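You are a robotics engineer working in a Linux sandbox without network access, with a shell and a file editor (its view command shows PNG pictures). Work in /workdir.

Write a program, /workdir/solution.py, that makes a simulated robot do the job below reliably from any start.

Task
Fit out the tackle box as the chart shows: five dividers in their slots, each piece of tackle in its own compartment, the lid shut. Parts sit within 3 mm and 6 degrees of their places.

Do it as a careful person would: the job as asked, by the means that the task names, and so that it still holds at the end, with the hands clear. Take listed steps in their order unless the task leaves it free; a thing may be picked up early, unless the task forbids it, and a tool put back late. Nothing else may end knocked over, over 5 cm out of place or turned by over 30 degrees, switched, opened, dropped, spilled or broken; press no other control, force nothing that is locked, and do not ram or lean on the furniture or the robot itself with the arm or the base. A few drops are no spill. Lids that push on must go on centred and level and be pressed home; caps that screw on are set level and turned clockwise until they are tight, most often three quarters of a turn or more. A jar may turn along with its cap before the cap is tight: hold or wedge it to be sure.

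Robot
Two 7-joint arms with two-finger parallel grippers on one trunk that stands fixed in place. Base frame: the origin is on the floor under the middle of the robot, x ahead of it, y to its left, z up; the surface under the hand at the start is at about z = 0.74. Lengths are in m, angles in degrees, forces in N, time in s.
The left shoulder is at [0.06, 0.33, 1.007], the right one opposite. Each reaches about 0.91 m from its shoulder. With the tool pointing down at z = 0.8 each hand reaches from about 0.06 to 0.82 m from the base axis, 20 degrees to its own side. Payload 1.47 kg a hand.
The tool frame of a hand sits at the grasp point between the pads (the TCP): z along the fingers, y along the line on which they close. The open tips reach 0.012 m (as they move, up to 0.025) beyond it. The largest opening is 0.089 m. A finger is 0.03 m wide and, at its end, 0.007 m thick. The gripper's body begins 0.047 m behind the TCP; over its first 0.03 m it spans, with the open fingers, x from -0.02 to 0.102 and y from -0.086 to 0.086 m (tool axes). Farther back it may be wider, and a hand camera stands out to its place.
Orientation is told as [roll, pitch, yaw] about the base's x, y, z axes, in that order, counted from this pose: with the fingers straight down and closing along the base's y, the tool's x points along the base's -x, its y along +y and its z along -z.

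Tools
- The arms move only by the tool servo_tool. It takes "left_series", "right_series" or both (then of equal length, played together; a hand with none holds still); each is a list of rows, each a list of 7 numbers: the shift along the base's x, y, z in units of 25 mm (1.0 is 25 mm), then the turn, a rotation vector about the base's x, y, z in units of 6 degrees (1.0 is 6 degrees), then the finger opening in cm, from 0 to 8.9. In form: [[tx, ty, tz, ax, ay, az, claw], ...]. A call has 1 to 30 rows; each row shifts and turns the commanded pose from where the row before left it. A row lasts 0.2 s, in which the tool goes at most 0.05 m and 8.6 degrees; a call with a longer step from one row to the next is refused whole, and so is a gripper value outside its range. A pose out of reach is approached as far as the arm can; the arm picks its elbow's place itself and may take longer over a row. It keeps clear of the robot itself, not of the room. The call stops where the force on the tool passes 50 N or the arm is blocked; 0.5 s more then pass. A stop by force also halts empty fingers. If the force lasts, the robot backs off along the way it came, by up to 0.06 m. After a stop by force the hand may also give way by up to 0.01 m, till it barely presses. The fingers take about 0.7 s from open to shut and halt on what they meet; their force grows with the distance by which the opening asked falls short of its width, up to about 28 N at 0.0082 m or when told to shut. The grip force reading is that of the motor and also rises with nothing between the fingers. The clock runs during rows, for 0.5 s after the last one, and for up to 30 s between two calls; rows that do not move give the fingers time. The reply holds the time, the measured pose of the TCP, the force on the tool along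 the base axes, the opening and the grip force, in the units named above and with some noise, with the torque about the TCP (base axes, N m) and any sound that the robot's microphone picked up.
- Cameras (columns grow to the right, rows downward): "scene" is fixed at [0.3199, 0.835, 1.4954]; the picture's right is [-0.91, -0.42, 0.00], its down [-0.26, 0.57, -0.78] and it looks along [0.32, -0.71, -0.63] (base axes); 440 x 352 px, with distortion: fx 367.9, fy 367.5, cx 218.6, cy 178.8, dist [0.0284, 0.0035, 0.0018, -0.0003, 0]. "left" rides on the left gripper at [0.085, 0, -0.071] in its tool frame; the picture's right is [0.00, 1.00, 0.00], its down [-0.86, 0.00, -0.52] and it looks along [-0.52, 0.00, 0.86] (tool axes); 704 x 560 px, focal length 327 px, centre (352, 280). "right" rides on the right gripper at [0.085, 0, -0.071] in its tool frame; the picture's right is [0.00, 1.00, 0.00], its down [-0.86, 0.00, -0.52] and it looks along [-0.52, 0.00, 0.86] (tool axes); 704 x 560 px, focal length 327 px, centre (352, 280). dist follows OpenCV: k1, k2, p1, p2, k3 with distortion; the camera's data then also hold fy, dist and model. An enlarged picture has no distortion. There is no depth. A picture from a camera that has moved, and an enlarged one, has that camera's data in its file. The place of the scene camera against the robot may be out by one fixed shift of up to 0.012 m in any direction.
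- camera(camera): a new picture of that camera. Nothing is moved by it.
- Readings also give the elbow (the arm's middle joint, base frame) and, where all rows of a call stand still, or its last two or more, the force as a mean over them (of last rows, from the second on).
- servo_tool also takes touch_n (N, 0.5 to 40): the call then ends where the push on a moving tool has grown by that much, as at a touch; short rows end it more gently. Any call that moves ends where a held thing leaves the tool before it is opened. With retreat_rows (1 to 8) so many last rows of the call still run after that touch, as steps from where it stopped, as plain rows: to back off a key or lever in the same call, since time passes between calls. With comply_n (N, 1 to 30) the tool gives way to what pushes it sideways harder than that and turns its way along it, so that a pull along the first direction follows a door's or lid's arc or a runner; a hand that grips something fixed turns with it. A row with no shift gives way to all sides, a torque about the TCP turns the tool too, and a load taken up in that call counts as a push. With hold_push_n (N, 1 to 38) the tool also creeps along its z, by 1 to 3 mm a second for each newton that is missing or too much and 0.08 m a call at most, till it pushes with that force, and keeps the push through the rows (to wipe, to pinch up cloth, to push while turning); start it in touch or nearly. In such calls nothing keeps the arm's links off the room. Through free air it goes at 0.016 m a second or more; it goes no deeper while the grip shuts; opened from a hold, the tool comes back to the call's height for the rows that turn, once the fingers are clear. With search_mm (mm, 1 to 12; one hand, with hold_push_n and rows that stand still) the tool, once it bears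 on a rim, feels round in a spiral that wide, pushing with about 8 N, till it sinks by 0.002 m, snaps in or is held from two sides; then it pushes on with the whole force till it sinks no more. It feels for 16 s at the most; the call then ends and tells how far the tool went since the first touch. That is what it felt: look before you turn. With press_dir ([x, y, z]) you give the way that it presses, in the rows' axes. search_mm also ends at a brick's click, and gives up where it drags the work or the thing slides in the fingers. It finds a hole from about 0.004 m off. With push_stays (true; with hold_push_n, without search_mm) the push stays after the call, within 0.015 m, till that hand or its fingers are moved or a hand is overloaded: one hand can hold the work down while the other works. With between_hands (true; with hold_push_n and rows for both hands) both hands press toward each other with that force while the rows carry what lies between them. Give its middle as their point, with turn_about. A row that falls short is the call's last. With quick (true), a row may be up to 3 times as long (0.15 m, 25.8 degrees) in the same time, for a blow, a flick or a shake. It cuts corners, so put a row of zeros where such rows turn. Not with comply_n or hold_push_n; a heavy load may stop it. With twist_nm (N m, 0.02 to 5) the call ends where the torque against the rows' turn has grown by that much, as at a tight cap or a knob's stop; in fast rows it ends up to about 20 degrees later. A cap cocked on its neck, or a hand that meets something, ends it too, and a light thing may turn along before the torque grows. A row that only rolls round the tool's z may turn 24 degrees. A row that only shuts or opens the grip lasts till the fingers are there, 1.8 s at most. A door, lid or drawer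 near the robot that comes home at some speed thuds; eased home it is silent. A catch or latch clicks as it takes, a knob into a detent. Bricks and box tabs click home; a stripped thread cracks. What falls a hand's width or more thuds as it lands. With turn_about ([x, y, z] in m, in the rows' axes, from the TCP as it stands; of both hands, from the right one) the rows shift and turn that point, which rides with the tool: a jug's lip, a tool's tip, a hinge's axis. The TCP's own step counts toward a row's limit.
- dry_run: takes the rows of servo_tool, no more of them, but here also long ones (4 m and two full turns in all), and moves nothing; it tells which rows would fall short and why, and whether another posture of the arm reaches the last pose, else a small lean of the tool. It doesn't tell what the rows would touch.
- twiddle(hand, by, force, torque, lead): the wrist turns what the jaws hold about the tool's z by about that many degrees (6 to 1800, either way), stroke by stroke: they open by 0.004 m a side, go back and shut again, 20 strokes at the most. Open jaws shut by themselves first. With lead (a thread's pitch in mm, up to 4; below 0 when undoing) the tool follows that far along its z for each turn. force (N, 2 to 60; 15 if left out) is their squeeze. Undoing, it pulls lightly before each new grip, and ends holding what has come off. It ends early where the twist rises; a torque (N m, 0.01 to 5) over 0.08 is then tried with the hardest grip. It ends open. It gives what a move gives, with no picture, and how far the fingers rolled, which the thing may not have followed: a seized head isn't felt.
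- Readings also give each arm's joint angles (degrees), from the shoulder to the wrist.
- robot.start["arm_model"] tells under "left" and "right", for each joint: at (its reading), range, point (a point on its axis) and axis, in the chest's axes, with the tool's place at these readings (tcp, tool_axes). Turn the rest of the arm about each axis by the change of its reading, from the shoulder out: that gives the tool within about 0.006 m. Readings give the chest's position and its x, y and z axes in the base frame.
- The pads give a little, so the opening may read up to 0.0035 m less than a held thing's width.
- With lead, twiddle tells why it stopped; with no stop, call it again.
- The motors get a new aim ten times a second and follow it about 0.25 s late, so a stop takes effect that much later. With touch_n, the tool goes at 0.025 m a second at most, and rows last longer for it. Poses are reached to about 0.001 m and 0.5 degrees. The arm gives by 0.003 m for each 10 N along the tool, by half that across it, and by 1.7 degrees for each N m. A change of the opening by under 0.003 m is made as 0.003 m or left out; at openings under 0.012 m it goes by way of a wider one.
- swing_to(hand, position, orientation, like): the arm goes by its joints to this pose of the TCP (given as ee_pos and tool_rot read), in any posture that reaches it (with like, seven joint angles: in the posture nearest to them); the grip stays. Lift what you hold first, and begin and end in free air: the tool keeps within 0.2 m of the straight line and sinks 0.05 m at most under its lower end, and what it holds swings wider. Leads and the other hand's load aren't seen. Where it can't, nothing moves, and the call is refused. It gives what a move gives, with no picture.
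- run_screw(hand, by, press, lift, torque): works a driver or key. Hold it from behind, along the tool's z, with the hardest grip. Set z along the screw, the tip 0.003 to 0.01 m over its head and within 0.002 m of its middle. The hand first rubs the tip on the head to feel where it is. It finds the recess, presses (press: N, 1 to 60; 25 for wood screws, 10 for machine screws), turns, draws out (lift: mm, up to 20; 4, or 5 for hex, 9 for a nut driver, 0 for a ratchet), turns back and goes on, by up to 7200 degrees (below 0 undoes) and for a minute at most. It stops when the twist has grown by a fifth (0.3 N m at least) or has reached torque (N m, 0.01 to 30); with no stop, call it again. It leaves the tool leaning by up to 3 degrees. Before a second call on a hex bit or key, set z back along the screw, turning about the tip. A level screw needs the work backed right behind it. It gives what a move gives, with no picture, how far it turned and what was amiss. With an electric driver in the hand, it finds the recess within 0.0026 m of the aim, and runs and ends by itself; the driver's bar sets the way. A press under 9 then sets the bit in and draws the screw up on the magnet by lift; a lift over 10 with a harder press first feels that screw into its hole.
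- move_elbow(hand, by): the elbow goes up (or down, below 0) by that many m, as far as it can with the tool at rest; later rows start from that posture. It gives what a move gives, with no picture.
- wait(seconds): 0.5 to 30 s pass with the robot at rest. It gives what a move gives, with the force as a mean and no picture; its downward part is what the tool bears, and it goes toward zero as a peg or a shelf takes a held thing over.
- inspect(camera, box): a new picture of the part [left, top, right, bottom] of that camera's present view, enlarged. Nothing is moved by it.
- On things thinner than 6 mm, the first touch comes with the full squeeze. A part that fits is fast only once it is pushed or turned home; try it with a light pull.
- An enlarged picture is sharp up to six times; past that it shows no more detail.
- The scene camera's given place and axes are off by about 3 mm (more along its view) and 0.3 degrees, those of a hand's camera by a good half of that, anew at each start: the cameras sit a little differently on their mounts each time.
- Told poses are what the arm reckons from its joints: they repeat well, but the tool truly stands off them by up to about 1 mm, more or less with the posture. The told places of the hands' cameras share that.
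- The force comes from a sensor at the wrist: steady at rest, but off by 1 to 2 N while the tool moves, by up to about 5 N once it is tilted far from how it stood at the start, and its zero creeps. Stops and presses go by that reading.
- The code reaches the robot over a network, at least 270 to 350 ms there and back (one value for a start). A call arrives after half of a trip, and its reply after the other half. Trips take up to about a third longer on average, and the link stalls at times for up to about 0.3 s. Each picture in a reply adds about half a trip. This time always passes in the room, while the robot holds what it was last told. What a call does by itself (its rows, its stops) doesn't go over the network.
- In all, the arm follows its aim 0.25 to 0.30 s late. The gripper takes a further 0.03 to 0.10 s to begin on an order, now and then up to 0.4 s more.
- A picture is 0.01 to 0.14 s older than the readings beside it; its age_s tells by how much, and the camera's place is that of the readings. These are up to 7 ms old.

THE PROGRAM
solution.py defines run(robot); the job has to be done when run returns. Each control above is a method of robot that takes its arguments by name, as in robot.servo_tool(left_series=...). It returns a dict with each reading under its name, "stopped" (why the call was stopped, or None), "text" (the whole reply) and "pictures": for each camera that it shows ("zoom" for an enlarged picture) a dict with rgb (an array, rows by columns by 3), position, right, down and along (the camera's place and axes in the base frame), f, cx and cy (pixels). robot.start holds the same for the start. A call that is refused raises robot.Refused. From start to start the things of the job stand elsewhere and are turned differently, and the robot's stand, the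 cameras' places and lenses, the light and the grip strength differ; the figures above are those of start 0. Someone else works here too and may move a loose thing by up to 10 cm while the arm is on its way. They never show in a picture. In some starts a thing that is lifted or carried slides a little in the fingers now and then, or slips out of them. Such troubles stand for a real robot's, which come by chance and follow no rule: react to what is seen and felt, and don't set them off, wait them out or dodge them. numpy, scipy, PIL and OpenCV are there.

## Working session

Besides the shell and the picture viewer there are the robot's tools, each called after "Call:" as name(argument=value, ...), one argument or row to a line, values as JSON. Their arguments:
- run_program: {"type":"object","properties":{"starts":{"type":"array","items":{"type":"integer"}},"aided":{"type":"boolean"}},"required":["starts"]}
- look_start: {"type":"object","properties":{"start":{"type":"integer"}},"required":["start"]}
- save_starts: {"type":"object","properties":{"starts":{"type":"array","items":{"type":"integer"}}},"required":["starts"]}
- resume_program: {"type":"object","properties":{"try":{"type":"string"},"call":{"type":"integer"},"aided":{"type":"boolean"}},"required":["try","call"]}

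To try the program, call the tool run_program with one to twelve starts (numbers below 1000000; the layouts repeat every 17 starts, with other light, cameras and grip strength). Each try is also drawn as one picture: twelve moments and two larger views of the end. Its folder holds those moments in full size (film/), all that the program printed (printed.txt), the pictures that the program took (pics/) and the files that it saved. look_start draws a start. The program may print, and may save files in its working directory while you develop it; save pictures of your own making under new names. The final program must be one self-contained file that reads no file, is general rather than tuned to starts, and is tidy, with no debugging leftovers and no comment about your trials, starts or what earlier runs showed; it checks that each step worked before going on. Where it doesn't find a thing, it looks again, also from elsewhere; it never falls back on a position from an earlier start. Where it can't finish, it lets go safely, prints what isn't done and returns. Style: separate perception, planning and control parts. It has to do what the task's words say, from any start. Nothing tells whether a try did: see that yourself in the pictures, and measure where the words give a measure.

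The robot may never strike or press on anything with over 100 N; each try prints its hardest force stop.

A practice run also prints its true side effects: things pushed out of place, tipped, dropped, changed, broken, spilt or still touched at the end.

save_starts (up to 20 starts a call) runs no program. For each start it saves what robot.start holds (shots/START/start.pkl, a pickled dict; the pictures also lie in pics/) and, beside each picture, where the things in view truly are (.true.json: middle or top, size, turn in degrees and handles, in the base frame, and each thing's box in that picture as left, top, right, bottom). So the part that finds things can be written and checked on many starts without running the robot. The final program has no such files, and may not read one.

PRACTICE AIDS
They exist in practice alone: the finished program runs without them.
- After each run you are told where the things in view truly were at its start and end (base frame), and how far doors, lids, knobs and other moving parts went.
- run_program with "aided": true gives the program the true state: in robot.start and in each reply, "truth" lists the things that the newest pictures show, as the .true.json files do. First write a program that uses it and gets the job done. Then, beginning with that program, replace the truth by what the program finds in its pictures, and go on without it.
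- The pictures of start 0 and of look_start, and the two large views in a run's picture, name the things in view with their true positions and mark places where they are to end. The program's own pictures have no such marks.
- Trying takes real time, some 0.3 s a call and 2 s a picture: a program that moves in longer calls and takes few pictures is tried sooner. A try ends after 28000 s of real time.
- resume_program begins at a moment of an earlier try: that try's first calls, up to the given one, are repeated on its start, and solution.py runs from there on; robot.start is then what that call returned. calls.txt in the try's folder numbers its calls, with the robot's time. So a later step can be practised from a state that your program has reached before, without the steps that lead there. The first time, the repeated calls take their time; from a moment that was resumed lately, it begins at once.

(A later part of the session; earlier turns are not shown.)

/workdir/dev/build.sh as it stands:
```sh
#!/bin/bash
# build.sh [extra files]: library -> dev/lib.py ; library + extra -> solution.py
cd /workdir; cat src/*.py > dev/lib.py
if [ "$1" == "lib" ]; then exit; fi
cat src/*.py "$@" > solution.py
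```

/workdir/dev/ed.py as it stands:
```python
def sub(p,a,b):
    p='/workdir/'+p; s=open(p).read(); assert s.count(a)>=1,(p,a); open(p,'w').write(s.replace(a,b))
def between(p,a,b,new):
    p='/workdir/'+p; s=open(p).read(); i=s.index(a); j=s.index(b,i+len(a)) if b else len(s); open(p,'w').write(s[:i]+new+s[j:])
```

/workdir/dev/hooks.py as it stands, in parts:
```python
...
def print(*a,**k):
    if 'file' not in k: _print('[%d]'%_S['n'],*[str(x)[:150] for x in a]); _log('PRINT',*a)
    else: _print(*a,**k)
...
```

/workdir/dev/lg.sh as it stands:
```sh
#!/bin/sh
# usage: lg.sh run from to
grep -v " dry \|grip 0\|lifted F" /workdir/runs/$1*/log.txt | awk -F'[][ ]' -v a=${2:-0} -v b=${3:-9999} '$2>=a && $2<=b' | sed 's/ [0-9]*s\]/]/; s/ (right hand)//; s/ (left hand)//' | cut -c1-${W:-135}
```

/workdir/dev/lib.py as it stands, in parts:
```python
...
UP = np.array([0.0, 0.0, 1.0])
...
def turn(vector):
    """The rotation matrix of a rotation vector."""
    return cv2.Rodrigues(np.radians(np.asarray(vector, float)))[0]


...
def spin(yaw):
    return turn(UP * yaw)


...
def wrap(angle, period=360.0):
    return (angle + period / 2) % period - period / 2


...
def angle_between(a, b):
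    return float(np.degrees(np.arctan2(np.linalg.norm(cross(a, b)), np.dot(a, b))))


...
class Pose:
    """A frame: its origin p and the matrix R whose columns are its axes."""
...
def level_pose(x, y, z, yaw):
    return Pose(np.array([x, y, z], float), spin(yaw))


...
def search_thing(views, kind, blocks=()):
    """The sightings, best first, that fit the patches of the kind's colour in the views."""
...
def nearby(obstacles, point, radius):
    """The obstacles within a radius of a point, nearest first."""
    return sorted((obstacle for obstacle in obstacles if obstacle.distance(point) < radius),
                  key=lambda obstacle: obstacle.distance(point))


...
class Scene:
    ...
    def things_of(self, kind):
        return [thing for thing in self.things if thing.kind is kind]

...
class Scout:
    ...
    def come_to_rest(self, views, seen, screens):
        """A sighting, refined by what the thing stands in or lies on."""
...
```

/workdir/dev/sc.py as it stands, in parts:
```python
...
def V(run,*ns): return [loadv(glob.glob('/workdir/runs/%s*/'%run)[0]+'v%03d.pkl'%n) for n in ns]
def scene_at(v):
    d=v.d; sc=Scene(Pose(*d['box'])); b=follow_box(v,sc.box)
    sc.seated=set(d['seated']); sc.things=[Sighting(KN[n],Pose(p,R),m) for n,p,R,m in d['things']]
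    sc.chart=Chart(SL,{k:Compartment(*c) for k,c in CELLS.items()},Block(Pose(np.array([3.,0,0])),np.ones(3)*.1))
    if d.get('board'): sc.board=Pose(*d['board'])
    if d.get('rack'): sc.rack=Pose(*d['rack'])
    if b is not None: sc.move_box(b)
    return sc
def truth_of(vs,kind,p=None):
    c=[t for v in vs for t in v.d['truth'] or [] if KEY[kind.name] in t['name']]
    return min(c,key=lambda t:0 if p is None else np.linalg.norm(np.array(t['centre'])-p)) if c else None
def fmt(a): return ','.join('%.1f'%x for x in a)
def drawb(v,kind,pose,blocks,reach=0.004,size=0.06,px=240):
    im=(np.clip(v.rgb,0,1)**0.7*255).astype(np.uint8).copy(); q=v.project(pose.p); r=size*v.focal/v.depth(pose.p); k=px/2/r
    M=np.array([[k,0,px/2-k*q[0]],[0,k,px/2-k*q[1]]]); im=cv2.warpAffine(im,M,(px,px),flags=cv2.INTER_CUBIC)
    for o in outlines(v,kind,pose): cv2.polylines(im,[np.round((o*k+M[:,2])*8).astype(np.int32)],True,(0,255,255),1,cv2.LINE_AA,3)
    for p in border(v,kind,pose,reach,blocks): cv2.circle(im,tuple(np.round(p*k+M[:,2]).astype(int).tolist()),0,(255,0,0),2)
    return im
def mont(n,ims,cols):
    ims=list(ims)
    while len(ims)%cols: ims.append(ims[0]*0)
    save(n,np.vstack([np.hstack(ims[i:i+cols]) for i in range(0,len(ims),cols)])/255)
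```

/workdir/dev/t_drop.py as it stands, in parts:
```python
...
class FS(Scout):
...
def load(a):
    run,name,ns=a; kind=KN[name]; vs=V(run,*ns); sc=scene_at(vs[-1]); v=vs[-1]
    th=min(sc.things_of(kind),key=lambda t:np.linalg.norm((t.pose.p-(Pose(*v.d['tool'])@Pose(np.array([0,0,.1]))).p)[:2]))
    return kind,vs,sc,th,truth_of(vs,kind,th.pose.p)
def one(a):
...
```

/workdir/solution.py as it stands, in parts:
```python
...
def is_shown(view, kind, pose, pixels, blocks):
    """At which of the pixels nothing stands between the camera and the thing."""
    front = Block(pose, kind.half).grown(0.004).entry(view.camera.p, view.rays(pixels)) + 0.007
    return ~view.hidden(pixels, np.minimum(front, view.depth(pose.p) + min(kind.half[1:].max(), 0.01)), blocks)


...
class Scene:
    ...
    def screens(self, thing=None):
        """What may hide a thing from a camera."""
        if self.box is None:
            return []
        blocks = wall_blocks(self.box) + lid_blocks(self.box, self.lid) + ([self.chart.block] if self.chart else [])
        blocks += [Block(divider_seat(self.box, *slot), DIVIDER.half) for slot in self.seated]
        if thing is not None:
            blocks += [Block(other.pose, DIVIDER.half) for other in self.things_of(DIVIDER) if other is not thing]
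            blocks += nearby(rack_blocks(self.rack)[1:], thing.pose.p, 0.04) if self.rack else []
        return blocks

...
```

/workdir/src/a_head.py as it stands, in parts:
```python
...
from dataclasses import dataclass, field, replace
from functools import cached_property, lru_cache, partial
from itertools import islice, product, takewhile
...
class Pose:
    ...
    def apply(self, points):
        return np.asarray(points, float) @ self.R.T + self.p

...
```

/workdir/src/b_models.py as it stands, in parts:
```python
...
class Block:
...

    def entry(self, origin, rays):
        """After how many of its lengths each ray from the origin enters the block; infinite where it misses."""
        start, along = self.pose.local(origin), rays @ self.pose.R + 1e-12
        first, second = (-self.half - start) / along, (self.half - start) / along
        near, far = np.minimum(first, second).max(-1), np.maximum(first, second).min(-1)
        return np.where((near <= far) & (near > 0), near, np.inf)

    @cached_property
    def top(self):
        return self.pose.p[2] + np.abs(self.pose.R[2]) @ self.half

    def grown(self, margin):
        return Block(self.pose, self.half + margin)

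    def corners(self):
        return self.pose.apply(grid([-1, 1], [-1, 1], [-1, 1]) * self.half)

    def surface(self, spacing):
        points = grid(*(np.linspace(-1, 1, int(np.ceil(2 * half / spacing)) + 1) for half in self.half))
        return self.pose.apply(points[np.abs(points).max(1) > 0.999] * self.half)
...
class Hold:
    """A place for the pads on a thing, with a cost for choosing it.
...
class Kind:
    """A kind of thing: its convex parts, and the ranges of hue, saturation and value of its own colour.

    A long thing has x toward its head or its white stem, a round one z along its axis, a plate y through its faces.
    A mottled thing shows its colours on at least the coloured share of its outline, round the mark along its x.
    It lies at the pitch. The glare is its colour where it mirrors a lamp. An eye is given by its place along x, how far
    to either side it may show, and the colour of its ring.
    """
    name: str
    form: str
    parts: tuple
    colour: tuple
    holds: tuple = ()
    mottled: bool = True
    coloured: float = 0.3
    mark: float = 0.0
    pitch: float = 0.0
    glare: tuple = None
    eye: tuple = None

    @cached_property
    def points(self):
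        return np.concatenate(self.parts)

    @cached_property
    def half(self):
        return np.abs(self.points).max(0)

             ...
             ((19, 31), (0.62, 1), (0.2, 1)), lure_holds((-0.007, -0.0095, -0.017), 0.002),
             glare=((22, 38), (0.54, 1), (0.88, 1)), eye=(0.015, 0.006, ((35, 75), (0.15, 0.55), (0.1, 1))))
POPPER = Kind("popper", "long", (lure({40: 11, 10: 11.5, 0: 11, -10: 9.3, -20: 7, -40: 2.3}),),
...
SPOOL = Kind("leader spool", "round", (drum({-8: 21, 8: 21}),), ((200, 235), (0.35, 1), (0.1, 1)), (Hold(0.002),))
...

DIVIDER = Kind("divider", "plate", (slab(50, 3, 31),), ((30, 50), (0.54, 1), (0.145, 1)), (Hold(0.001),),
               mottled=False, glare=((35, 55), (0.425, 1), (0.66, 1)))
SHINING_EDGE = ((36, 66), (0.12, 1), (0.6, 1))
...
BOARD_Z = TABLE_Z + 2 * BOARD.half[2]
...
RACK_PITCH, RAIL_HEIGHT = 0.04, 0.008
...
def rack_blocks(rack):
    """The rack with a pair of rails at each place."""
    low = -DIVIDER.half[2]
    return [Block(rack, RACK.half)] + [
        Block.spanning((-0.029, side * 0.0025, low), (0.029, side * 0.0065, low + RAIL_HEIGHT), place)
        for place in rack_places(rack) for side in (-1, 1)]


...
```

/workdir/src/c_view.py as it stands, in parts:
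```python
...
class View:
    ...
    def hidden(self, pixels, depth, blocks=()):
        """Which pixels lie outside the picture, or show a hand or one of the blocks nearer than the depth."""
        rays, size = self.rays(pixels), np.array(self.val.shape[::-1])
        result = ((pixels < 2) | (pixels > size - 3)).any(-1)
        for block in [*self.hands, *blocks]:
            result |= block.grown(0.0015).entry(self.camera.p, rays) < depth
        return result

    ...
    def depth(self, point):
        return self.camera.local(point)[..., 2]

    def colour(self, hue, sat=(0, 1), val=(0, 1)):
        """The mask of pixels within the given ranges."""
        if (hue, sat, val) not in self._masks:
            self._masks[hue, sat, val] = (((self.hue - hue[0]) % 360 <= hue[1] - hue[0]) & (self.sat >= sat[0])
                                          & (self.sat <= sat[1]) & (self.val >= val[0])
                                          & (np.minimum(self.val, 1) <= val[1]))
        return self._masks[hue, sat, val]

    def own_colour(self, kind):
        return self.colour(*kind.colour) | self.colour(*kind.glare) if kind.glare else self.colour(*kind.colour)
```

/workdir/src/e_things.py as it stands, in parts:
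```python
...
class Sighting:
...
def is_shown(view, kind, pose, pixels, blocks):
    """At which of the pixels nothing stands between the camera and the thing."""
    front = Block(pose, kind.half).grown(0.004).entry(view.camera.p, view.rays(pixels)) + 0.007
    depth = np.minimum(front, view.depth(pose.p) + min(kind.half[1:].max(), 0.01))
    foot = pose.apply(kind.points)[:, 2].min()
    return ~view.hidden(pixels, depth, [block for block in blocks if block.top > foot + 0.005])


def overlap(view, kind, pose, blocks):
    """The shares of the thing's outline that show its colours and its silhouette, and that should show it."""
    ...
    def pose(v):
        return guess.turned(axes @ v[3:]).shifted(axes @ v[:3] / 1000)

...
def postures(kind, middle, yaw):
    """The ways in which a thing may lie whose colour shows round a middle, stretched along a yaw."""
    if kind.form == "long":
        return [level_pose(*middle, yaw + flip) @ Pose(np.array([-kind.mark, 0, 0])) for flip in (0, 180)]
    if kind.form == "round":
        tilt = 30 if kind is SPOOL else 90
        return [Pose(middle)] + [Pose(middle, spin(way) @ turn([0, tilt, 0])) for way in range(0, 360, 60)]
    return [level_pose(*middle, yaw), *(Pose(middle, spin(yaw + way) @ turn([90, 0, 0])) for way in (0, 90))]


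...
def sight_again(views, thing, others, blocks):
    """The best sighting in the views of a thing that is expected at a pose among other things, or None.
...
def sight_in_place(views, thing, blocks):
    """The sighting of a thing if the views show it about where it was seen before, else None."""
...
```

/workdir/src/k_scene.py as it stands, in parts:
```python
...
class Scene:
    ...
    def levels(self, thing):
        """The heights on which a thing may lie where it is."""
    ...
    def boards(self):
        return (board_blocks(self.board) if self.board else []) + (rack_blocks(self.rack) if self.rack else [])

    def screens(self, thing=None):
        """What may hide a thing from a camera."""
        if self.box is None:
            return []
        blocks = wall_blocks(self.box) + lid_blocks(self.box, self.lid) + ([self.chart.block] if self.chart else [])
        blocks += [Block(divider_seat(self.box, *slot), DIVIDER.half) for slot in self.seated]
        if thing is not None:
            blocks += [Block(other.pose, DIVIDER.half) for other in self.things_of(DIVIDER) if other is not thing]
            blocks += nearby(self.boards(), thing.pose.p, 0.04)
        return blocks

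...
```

View /workdir/dev/a.png

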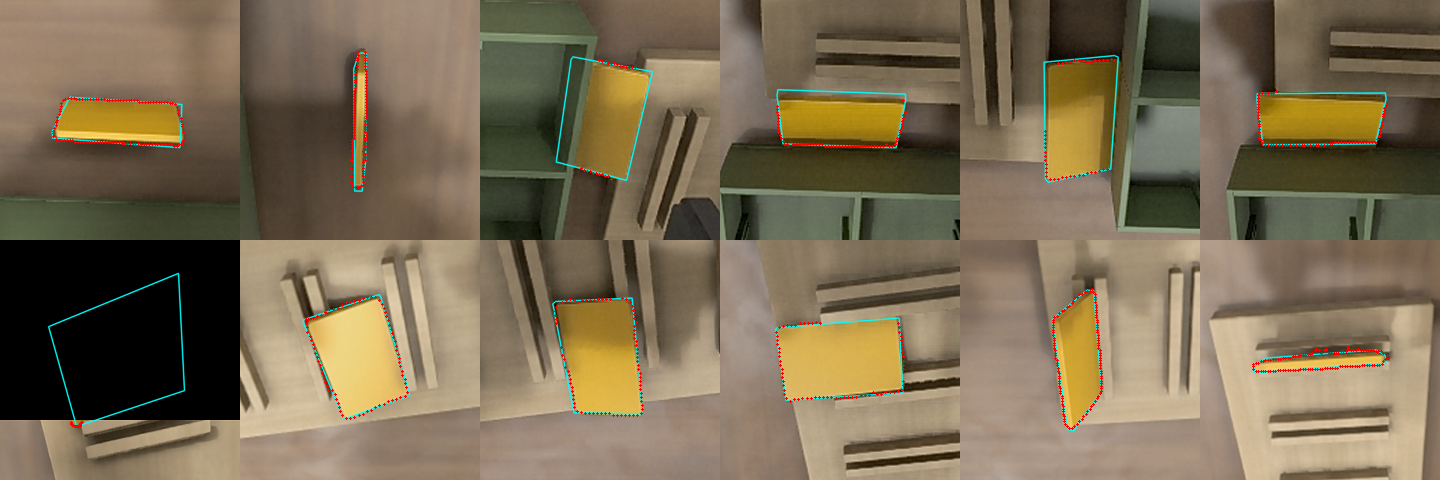

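```bash
cd /workdir && python3 - <<'E'
import sys; sys.path.insert(0,'/workdir/dev')
from ed import *
sub('src/b_models.py','''((30, 50), (0.54, 1), (0.145, 1)), (Hold(0.001),),
               mottled=False, glare=((35, 55), (0.425, 1), (0.66, 1)))''','''((30, 50), (0.54, 1), (0.18, 1)), (Hold(0.001),), mottled=False,
               shades=(((35, 55), (0.425, 1), (0.66, 1)), ((30, 50), (0.7, 1), (0.08, 1))))''')
sub('src/b_models.py','glare=((22, 38), (0.54, 1), (0.88, 1)), eye','shades=(((22, 38), (0.54, 1), (0.88, 1)),), eye')
sub('src/b_models.py','    glare: tuple = None\n','    shades: tuple = ()\n')
sub('src/b_models.py','''    It lies at the pitch. The glare is its colour where it mirrors a lamp. An eye is given by its place along x, how far
    to either side it may show, and the colour of its ring.
''','''    It lies at the pitch. The shades are its colours where it mirrors a lamp or lies in the dark. An eye is given by its
    place along x, how far to either side it may show, and the colour of its ring.
''')
sub('src/c_view.py','''        return self.colour(*kind.colour) | self.colour(*kind.glare) if kind.glare else self.colour(*kind.colour)''','''        return reduce(np.logical_or, (self.colour(*shade) for shade in kind.shades), self.colour(*kind.colour))''')
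sub('src/a_head.py','import cached_property, lru_cache, partial','import cached_property, lru_cache, partial, reduce')
sub('src/b_models.py','''    @cached_property
    def top(self):
        return self.pose.p[2] + np.abs(self.pose.R[2]) @ self.half

''','')
sub('src/e_things.py','''    depth = np.minimum(front, view.depth(pose.p) + min(kind.half[1:].max(), 0.01))
    foot = pose.apply(kind.points)[:, 2].min()
    return ~view.hidden(pixels, depth, [block for block in blocks if block.top > foot + 0.005])
''','''    return ~view.hidden(pixels, np.minimum(front, view.depth(pose.p) + min(kind.half[1:].max(), 0.01)), blocks)
''')
sub('src/k_scene.py','''            blocks += nearby(self.boards(), thing.pose.p, 0.04)
''','''            blocks += nearby(rack_blocks(self.rack)[1:], thing.pose.p, 0.04) if self.rack else []
''')
E
dev/build.sh lib; python3 dev/t_drop.py divider 031_start34 033_start27 033_start28 033_start29 033_start31 033_start32 033_start33 036_start37 036_start45 036_start49 029_start13 029_start18 > dev/after.txt;  grep -E 'BAD|NONE' dev/after.txt | cut -c1-150; cat > dev/t_fl2.py <<'E'
import os; os.environ['OMP_NUM_THREADS']='1'
from t_drop import *
for ns in ((57,60),(70,73),(80,83),(91,94),(100,103),(114,117),(126,129),(151,154),(160,163),(170,173)):
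    kind,vs,sc,th,t=load(('036_start45','divider',ns)); bl=sc.screens(th)
    s=sight_again(vs,th,sc.things,bl); s2=FS(sc).come_to_rest(vs,s,bl)
    print(ns,'got %.2f'%s.match,fmt((s.pose.p-t['centre'])*1000),'rest %.2f'%s2.match,fmt((s2.pose.p-t['centre'])*1000),sc.levels(s), [bool(sight_in_place(V('036_start45',n),s2,bl)) for n in (88,106,123,132,176,198)])
for ns in ((631,634),(645,648),(660,664),(675,678),(689,692),(704,707)): print(one(('036_start45','float',ns)))
for ns in ((725,728),): print(one(('036_start45','leader spool',ns)))
E
python3 dev/t_fl2.py
```

```text
BAD 031_34 divider [145, 148] m0.89 d 2,0,3 z 8,-2 yaw 0 tilt 90/72 at [0.627, 0.26, 0.758] ft [0.752, 0.765] 0.9s
BAD 033_33 divider [198, 201] m0.89 d 3,-1,7 z 8,7 yaw 0 tilt 77/72 at [0.532, 0.281, 0.759] ft [0.752, 0.765] 0.5s
BAD 036_37 divider [166, 169] m0.81 d 0,-4,-4 z -4,-4 yaw 0 tilt 23/25 at [0.515, 0.396, 0.771] ft [0.756, 0.786] 0.8s
BAD 036_45 divider [57, 60] m0.81 d 1,0,5 z -0,9 yaw 0 tilt 73/90 at [0.6, 0.133, 0.741] ft [0.74, 0.743] 0.7s
(57, 60) got 0.81 0.5,0.4,4.5 rest 0.81 0.5,0.2,5.1 (0.74,) [True, True, True, True, True, False]
(70, 73) got 0.92 0.5,-2.3,2.4 rest 0.90 0.1,-2.4,0.5 (0.74,) [True, False, True, False, True, False]
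(80, 83) got 0.89 0.5,3.5,1.5 rest 0.89 0.7,4.1,0.5 (0.74,) [False, True, False, False, False, True]
(91, 94) got 0.92 0.7,-3.0,2.6 rest 0.89 0.2,-3.0,0.5 (0.74,) [True, False, True, False, True, False]
(100, 103) got 0.89 2.3,-0.1,7.7 rest 0.86 1.0,-1.7,3.1 (0.74,) [True, False, True, True, True, True]
(114, 117) got 0.81 1.3,0.2,6.1 rest 0.78 0.1,-0.5,0.5 (0.74,) [True, False, True, True, True, True]
(126, 129) got 0.80 0.1,-1.8,1.6 rest 0.78 -0.3,-1.3,0.5 (0.74,) [True, False, True, True, True, True]
(151, 154) got 0.85 0.2,1.7,1.5 rest 0.86 0.2,2.4,0.5 (0.74,) [False, True, False, False, False, True]
(160, 163) got 0.92 0.6,-2.3,3.0 rest 0.89 0.2,-2.2,0.5 (0.74,) [True, False, True, True, True, False]
(170, 173) got 0.87 -3.3,-1.5,9.3 rest 0.83 0.3,-0.7,0.5 (0.74,) [True, False, True, True, True, True]
BAD 036_start45 float (631, 634) m0.66 d -2,-21,1 z 10,-8 yaw 179 tilt 3/19 at [0.579, 0.017, 0.752] ft [0.734, 0.769] 1.6s
BAD 036_start45 float (645, 648) m0.64 d 0,-19,-1 z 10,-7 yaw -175 tilt 7/19 at [0.579, 0.017, 0.752] ft [0.734, 0.769] 1.8s
BAD 036_start45 float (660, 664) m0.75 d -4,-16,0 z 10,-8 yaw -178 tilt 0/19 at [0.581, 0.017, 0.752] ft [0.734, 0.769] 1.4s
BAD 036_start45 float (675, 678) m0.62 d -3,-15,2 z 10,-7 yaw 179 tilt 6/19 at [0.58, 0.018, 0.752] ft [0.734, 0.769] 1.6s
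BAD 036_start45 float (689, 692) m0.67 d -3,-19,-1 z 10,-7 yaw 180 tilt 7/19 at [0.58, 0.018, 0.752] ft [0.734, 0.769] 1.1s
BAD 036_start45 float (704, 707) m0.72 d -1,-1,-1 z 10,-7 yaw 1 tilt 7/19 at [0.579, 0.02, 0.752] ft [0.734, 0.769] 0.8s
BAD 036_start45 leader spool (725, 728) m0.84 d 0,-2,1 z 7,-5 yaw 0 tilt 56/90 at [0.609, -0.296, 0.773] ft [0.745, 0.801] 1.0s
```

```bash
cd /workdir && python3 - <<'E'
import sys; sys.path.insert(0,'/workdir/dev')
from ed import *
sub('src/k_scene.py','''            blocks += nearby(rack_blocks(self.rack)[1:], thing.pose.p, 0.04) if self.rack else []
''','''            top = thing.pose.apply(thing.kind.points)[:, 2].max()
            blocks += [block for block in nearby(self.boards(), thing.pose.p, 0.04)
                       if block.corners()[:, 2].max() > min(top, BOARD_Z + RAIL_HEIGHT - 0.0005)]
''')
E
dev/build.sh lib; cat > dev/t_fl3.py <<'E'
import os; os.environ['OMP_NUM_THREADS']='1'
from t_drop import *
for ns in ((631,634),(645,648),(660,664),(675,678),(689,692),(704,707)):
    kind,vs,sc,th,t=load(('036_start45','float',ns)); th.pose=level_pose(*t['centre'],t['yaw']+180)@Pose(R=turn([0,7,0])); bl=sc.screens(th)
    out=[]
    for k in (1,2):
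        s=sight_again(vs[:k],th,sc.things,bl)
        if s: th.pose=s.pose
        out.append(s and '%.2f %s %.0f'%(s.match,fmt((s.pose.p-t['centre'])*1000),wrap(s.pose.yaw-t['yaw']-180)))
    s=FS(sc).come_to_rest(vs,s,bl); print(ns,out,'%.2f %s'%(s.match,fmt((s.pose.p-t['centre'])*1000)), [(round(x.match,2),round(wrap(x.pose.yaw-t['yaw']-180))) for x in search_thing(vs,kind,bl)])
E
python3 dev/t_fl3.py;  python3 dev/t_fl2.py | head -10; W=190 dev/lg.sh 036_start45 722 745;  W=190 dev/lg.sh 036_start45 888 930
```

```text
(631, 634) ['0.66 -0.7,-10.9,4.0 0', '0.66 -1.3,-11.0,4.1 -1'] 0.63 -2.2,-4.9,-1.0 [(0.66, -1), (0.66, -1)]
(645, 648) ['0.56 2.0,-4.3,0.5 -5', '0.72 -3.3,-2.0,7.0 4'] 0.65 -0.8,-3.7,0.6 [(0.72, 5), (0.72, 5), (0.63, 7)]
(660, 664) ['0.79 -1.6,-1.5,0.2 1', '0.83 -1.7,-1.2,1.3 1'] 0.80 -1.0,-0.9,-1.0 [(0.83, 2), (0.65, 26), (0.62, 26)]
(675, 678) ['0.74 -0.1,-2.4,0.3 -0', '0.71 -1.1,-1.9,2.9 0'] 0.70 -0.2,-1.2,-1.0 [(0.66, -2), (0.66, -2), (0.23, 12)]
(689, 692) ['0.77 -1.0,-0.7,0.1 0', '0.75 -1.3,-4.5,3.5 -0'] 0.72 -1.5,-2.4,-1.0 [(0.76, 0), (0.28, 12)]
(704, 707) ['0.77 -0.6,-3.7,4.0 1', '0.73 -0.6,-5.7,5.2 0'] 0.73 -0.9,-0.8,-1.0 [(0.75, 0)]
(57, 60) got 0.81 0.5,0.4,4.5 rest 0.81 0.5,0.2,5.1 (0.74,) [True, True, True, True, True, False]
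(70, 73) got 0.92 0.5,-2.3,2.4 rest 0.90 0.1,-2.4,0.5 (0.74,) [True, False, True, False, True, False]
(80, 83) got 0.92 0.4,-0.9,0.5 rest 0.92 0.3,-0.6,0.5 (0.74,) [True, True, True, True, True, True]
(91, 94) got 0.93 0.4,-2.6,1.6 rest 0.92 0.2,-2.4,0.5 (0.74,) [True, True, True, True, True, False]
(100, 103) got 0.94 0.4,-1.2,1.4 rest 0.93 0.0,-1.3,0.5 (0.74,) [True, False, True, True, True, True]
(114, 117) got 0.81 1.3,0.2,6.1 rest 0.78 0.1,-0.5,0.5 (0.74,) [True, False, True, True, True, True]
(126, 129) got 0.90 -0.1,-1.9,1.0 rest 0.90 -0.3,-1.8,0.5 (0.74,) [True, True, True, True, True, False]
(151, 154) got 0.93 0.1,-1.2,1.4 rest 0.93 0.1,-0.9,0.5 (0.74,) [True, False, True, True, True, True]
(160, 163) got 0.93 0.4,-1.8,1.3 rest 0.93 0.2,-1.8,0.5 (0.74,) [True, True, True, True, True, True]
(170, 173) got 0.87 -3.3,-1.5,9.3 rest 0.83 0.3,-0.7,0.5 (0.74,) [True, False, True, True, True, True]
[722]   reply ['stopped in row 6: the held thing left the tool; the commanded pose is now the measured one']
[722] PRINT Setback: the leader spool slipped out.
[728] inspect True leader spool m0.84 err 0,-2,1 yaw 0 tilt 56/90  [725, 728]
[729] choose leader spool 1s right 615,-307,797 y-59 l24 open 60/42.0 -> 563,-77,781 y-3 l25 drop 3 shift 0
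[732] confirm False m0.84 err 0,-2,1 yaw 0 tilt 56/90
[732] PRINT Setback: the leader spool has moved.
[745] inspect False leader spool m0.84 err -0,-2,0 yaw 0 tilt 56/90  []
[888] survey left True  board 633,-286,746 rack 604,245,746
[888] PRINT Setback: the bead tub wasn't found.
[888] choose leader spool 7s None
[890] choose leader spool 6s right 609,-278,794 y89 l52 open 60/42.0 -> 469,-9,769 y-3 l38 drop 3 shift 0
[893] confirm True m0.56 err -0,-0,0 yaw 0 tilt 90/90
[898] picked gap 0.0416
[901] let go 469,-9,770 y-4 l38 drop 3 F [-2.4, 1.5, 0.4]
[903] PRINT set down leader spool 490,-10,748
[910] inspect True leader spool m0.89 err -1,0,0 yaw 0 tilt 0/180  [906, 910]
[913] unwound right -22,-29,-1,139,-0,70,-163
[917] choose leader spool 6s right 490,-10,770 y-135 l0 open 60/42.0 -> 575,-80,774 y-3 l0 drop 0 shift 0
[919] confirm True m0.90 err -1,0,0 yaw 0 tilt 0/180
[924] picked gap 0.0416
[928] in_hand True err -0,0,0 yaw 0 tilt 0/180 moved 0.0mm 0.0deg gap 0.0416
[929] let go 574,-78,774 y-3 l0 drop 0 F [-1.8, 0.9, 0.7]
```

```bash
cd /workdir && python3 - <<'E'
import sys; sys.path.insert(0,'/workdir/dev')
from ed import *
sub('src/e_things.py','''        tilt = 30 if kind is SPOOL else 90
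        return [Pose(middle)] + [Pose(middle, spin(way) @ turn([0, tilt, 0])) for way in range(0, 360, 60)]
''','''        tilts = [(way, 30 if kind is SPOOL else 90) for way in range(0, 360, 60)]
        tilts += [(way, 90) for way in range(0, 180, 45) if kind is SPOOL]
        return [Pose(middle)] + [Pose(middle, spin(way) @ turn([0, tilt, 0])) for way, tilt in tilts]
''')
E
dev/build.sh lib; cat > dev/t_fl.py <<'E'
import os; os.environ['OMP_NUM_THREADS']='1'
from t_drop import *
ims=[]; run='036_start45'
have=sorted(int(f[1:-4]) for f in os.listdir('/workdir/runs/'+run) if f.endswith('.pkl') and f[0]=='v')
ns=[n for n in have if 722<n<746]+[893]; print(ns)
for pair in zip(ns,ns[1:]):
    vs=V(run,*pair); sc=scene_at(vs[0]); th=sc.things_of(SPOOL)[0]; t=truth_of(vs,SPOOL); bl=sc.screens(th); kind=SPOOL
    s=sight_again(vs,th,sc.things,bl)
    if s is None: print(pair,None,[(round(x.match,2)) for x in search_thing(vs,kind,bl)]); s2=th
    else:
        s2=FS(sc).come_to_rest(vs,s,bl)
        print(pair,t['centre'],t['tilt'],'got %.2f'%s.match,fmt((s.pose.p-t['centre'])*1000),'t%.0f'%angle_between(s.pose.R[:,2],UP),'rest %.2f'%s2.match,fmt((s2.pose.p-t['centre'])*1000),'t%.0f'%angle_between(s2.pose.R[:,2],UP),[overlap(v,kind,s2.pose,bl).round(2) for v in vs])
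    ims+=[drawb(v,kind,s2.pose,bl,0.004,0.05,240) for v in vs]
mont('dev/a.png',ims,6)
E
python3 dev/t_fl.py
```

```text
[725, 728, 732, 735, 739, 742, 745, 893]
(725, 728) [0.609, -0.296, 0.773] 90 got 0.90 -0.4,0.2,0.4 t92 rest 0.91 -0.4,0.3,0.2 t92 [array([0.36, 0.64, 0.69]), array([0.5 , 0.99, 1.02])]
(728, 732) [0.609, -0.296, 0.773] 90 got 0.91 -0.4,-0.2,1.0 t90 rest 0.91 -0.3,-0.1,0.0 t90 [array([0.51, 0.99, 1.04]), array([0.17, 0.97, 1.04])]
(732, 735) None [0.4]
(735, 739) None [0.45, 0.41]
(739, 742) None [0.38, 0.36]
(742, 745) None [0.44, 0.4]
(745, 893) None [0.38]
```

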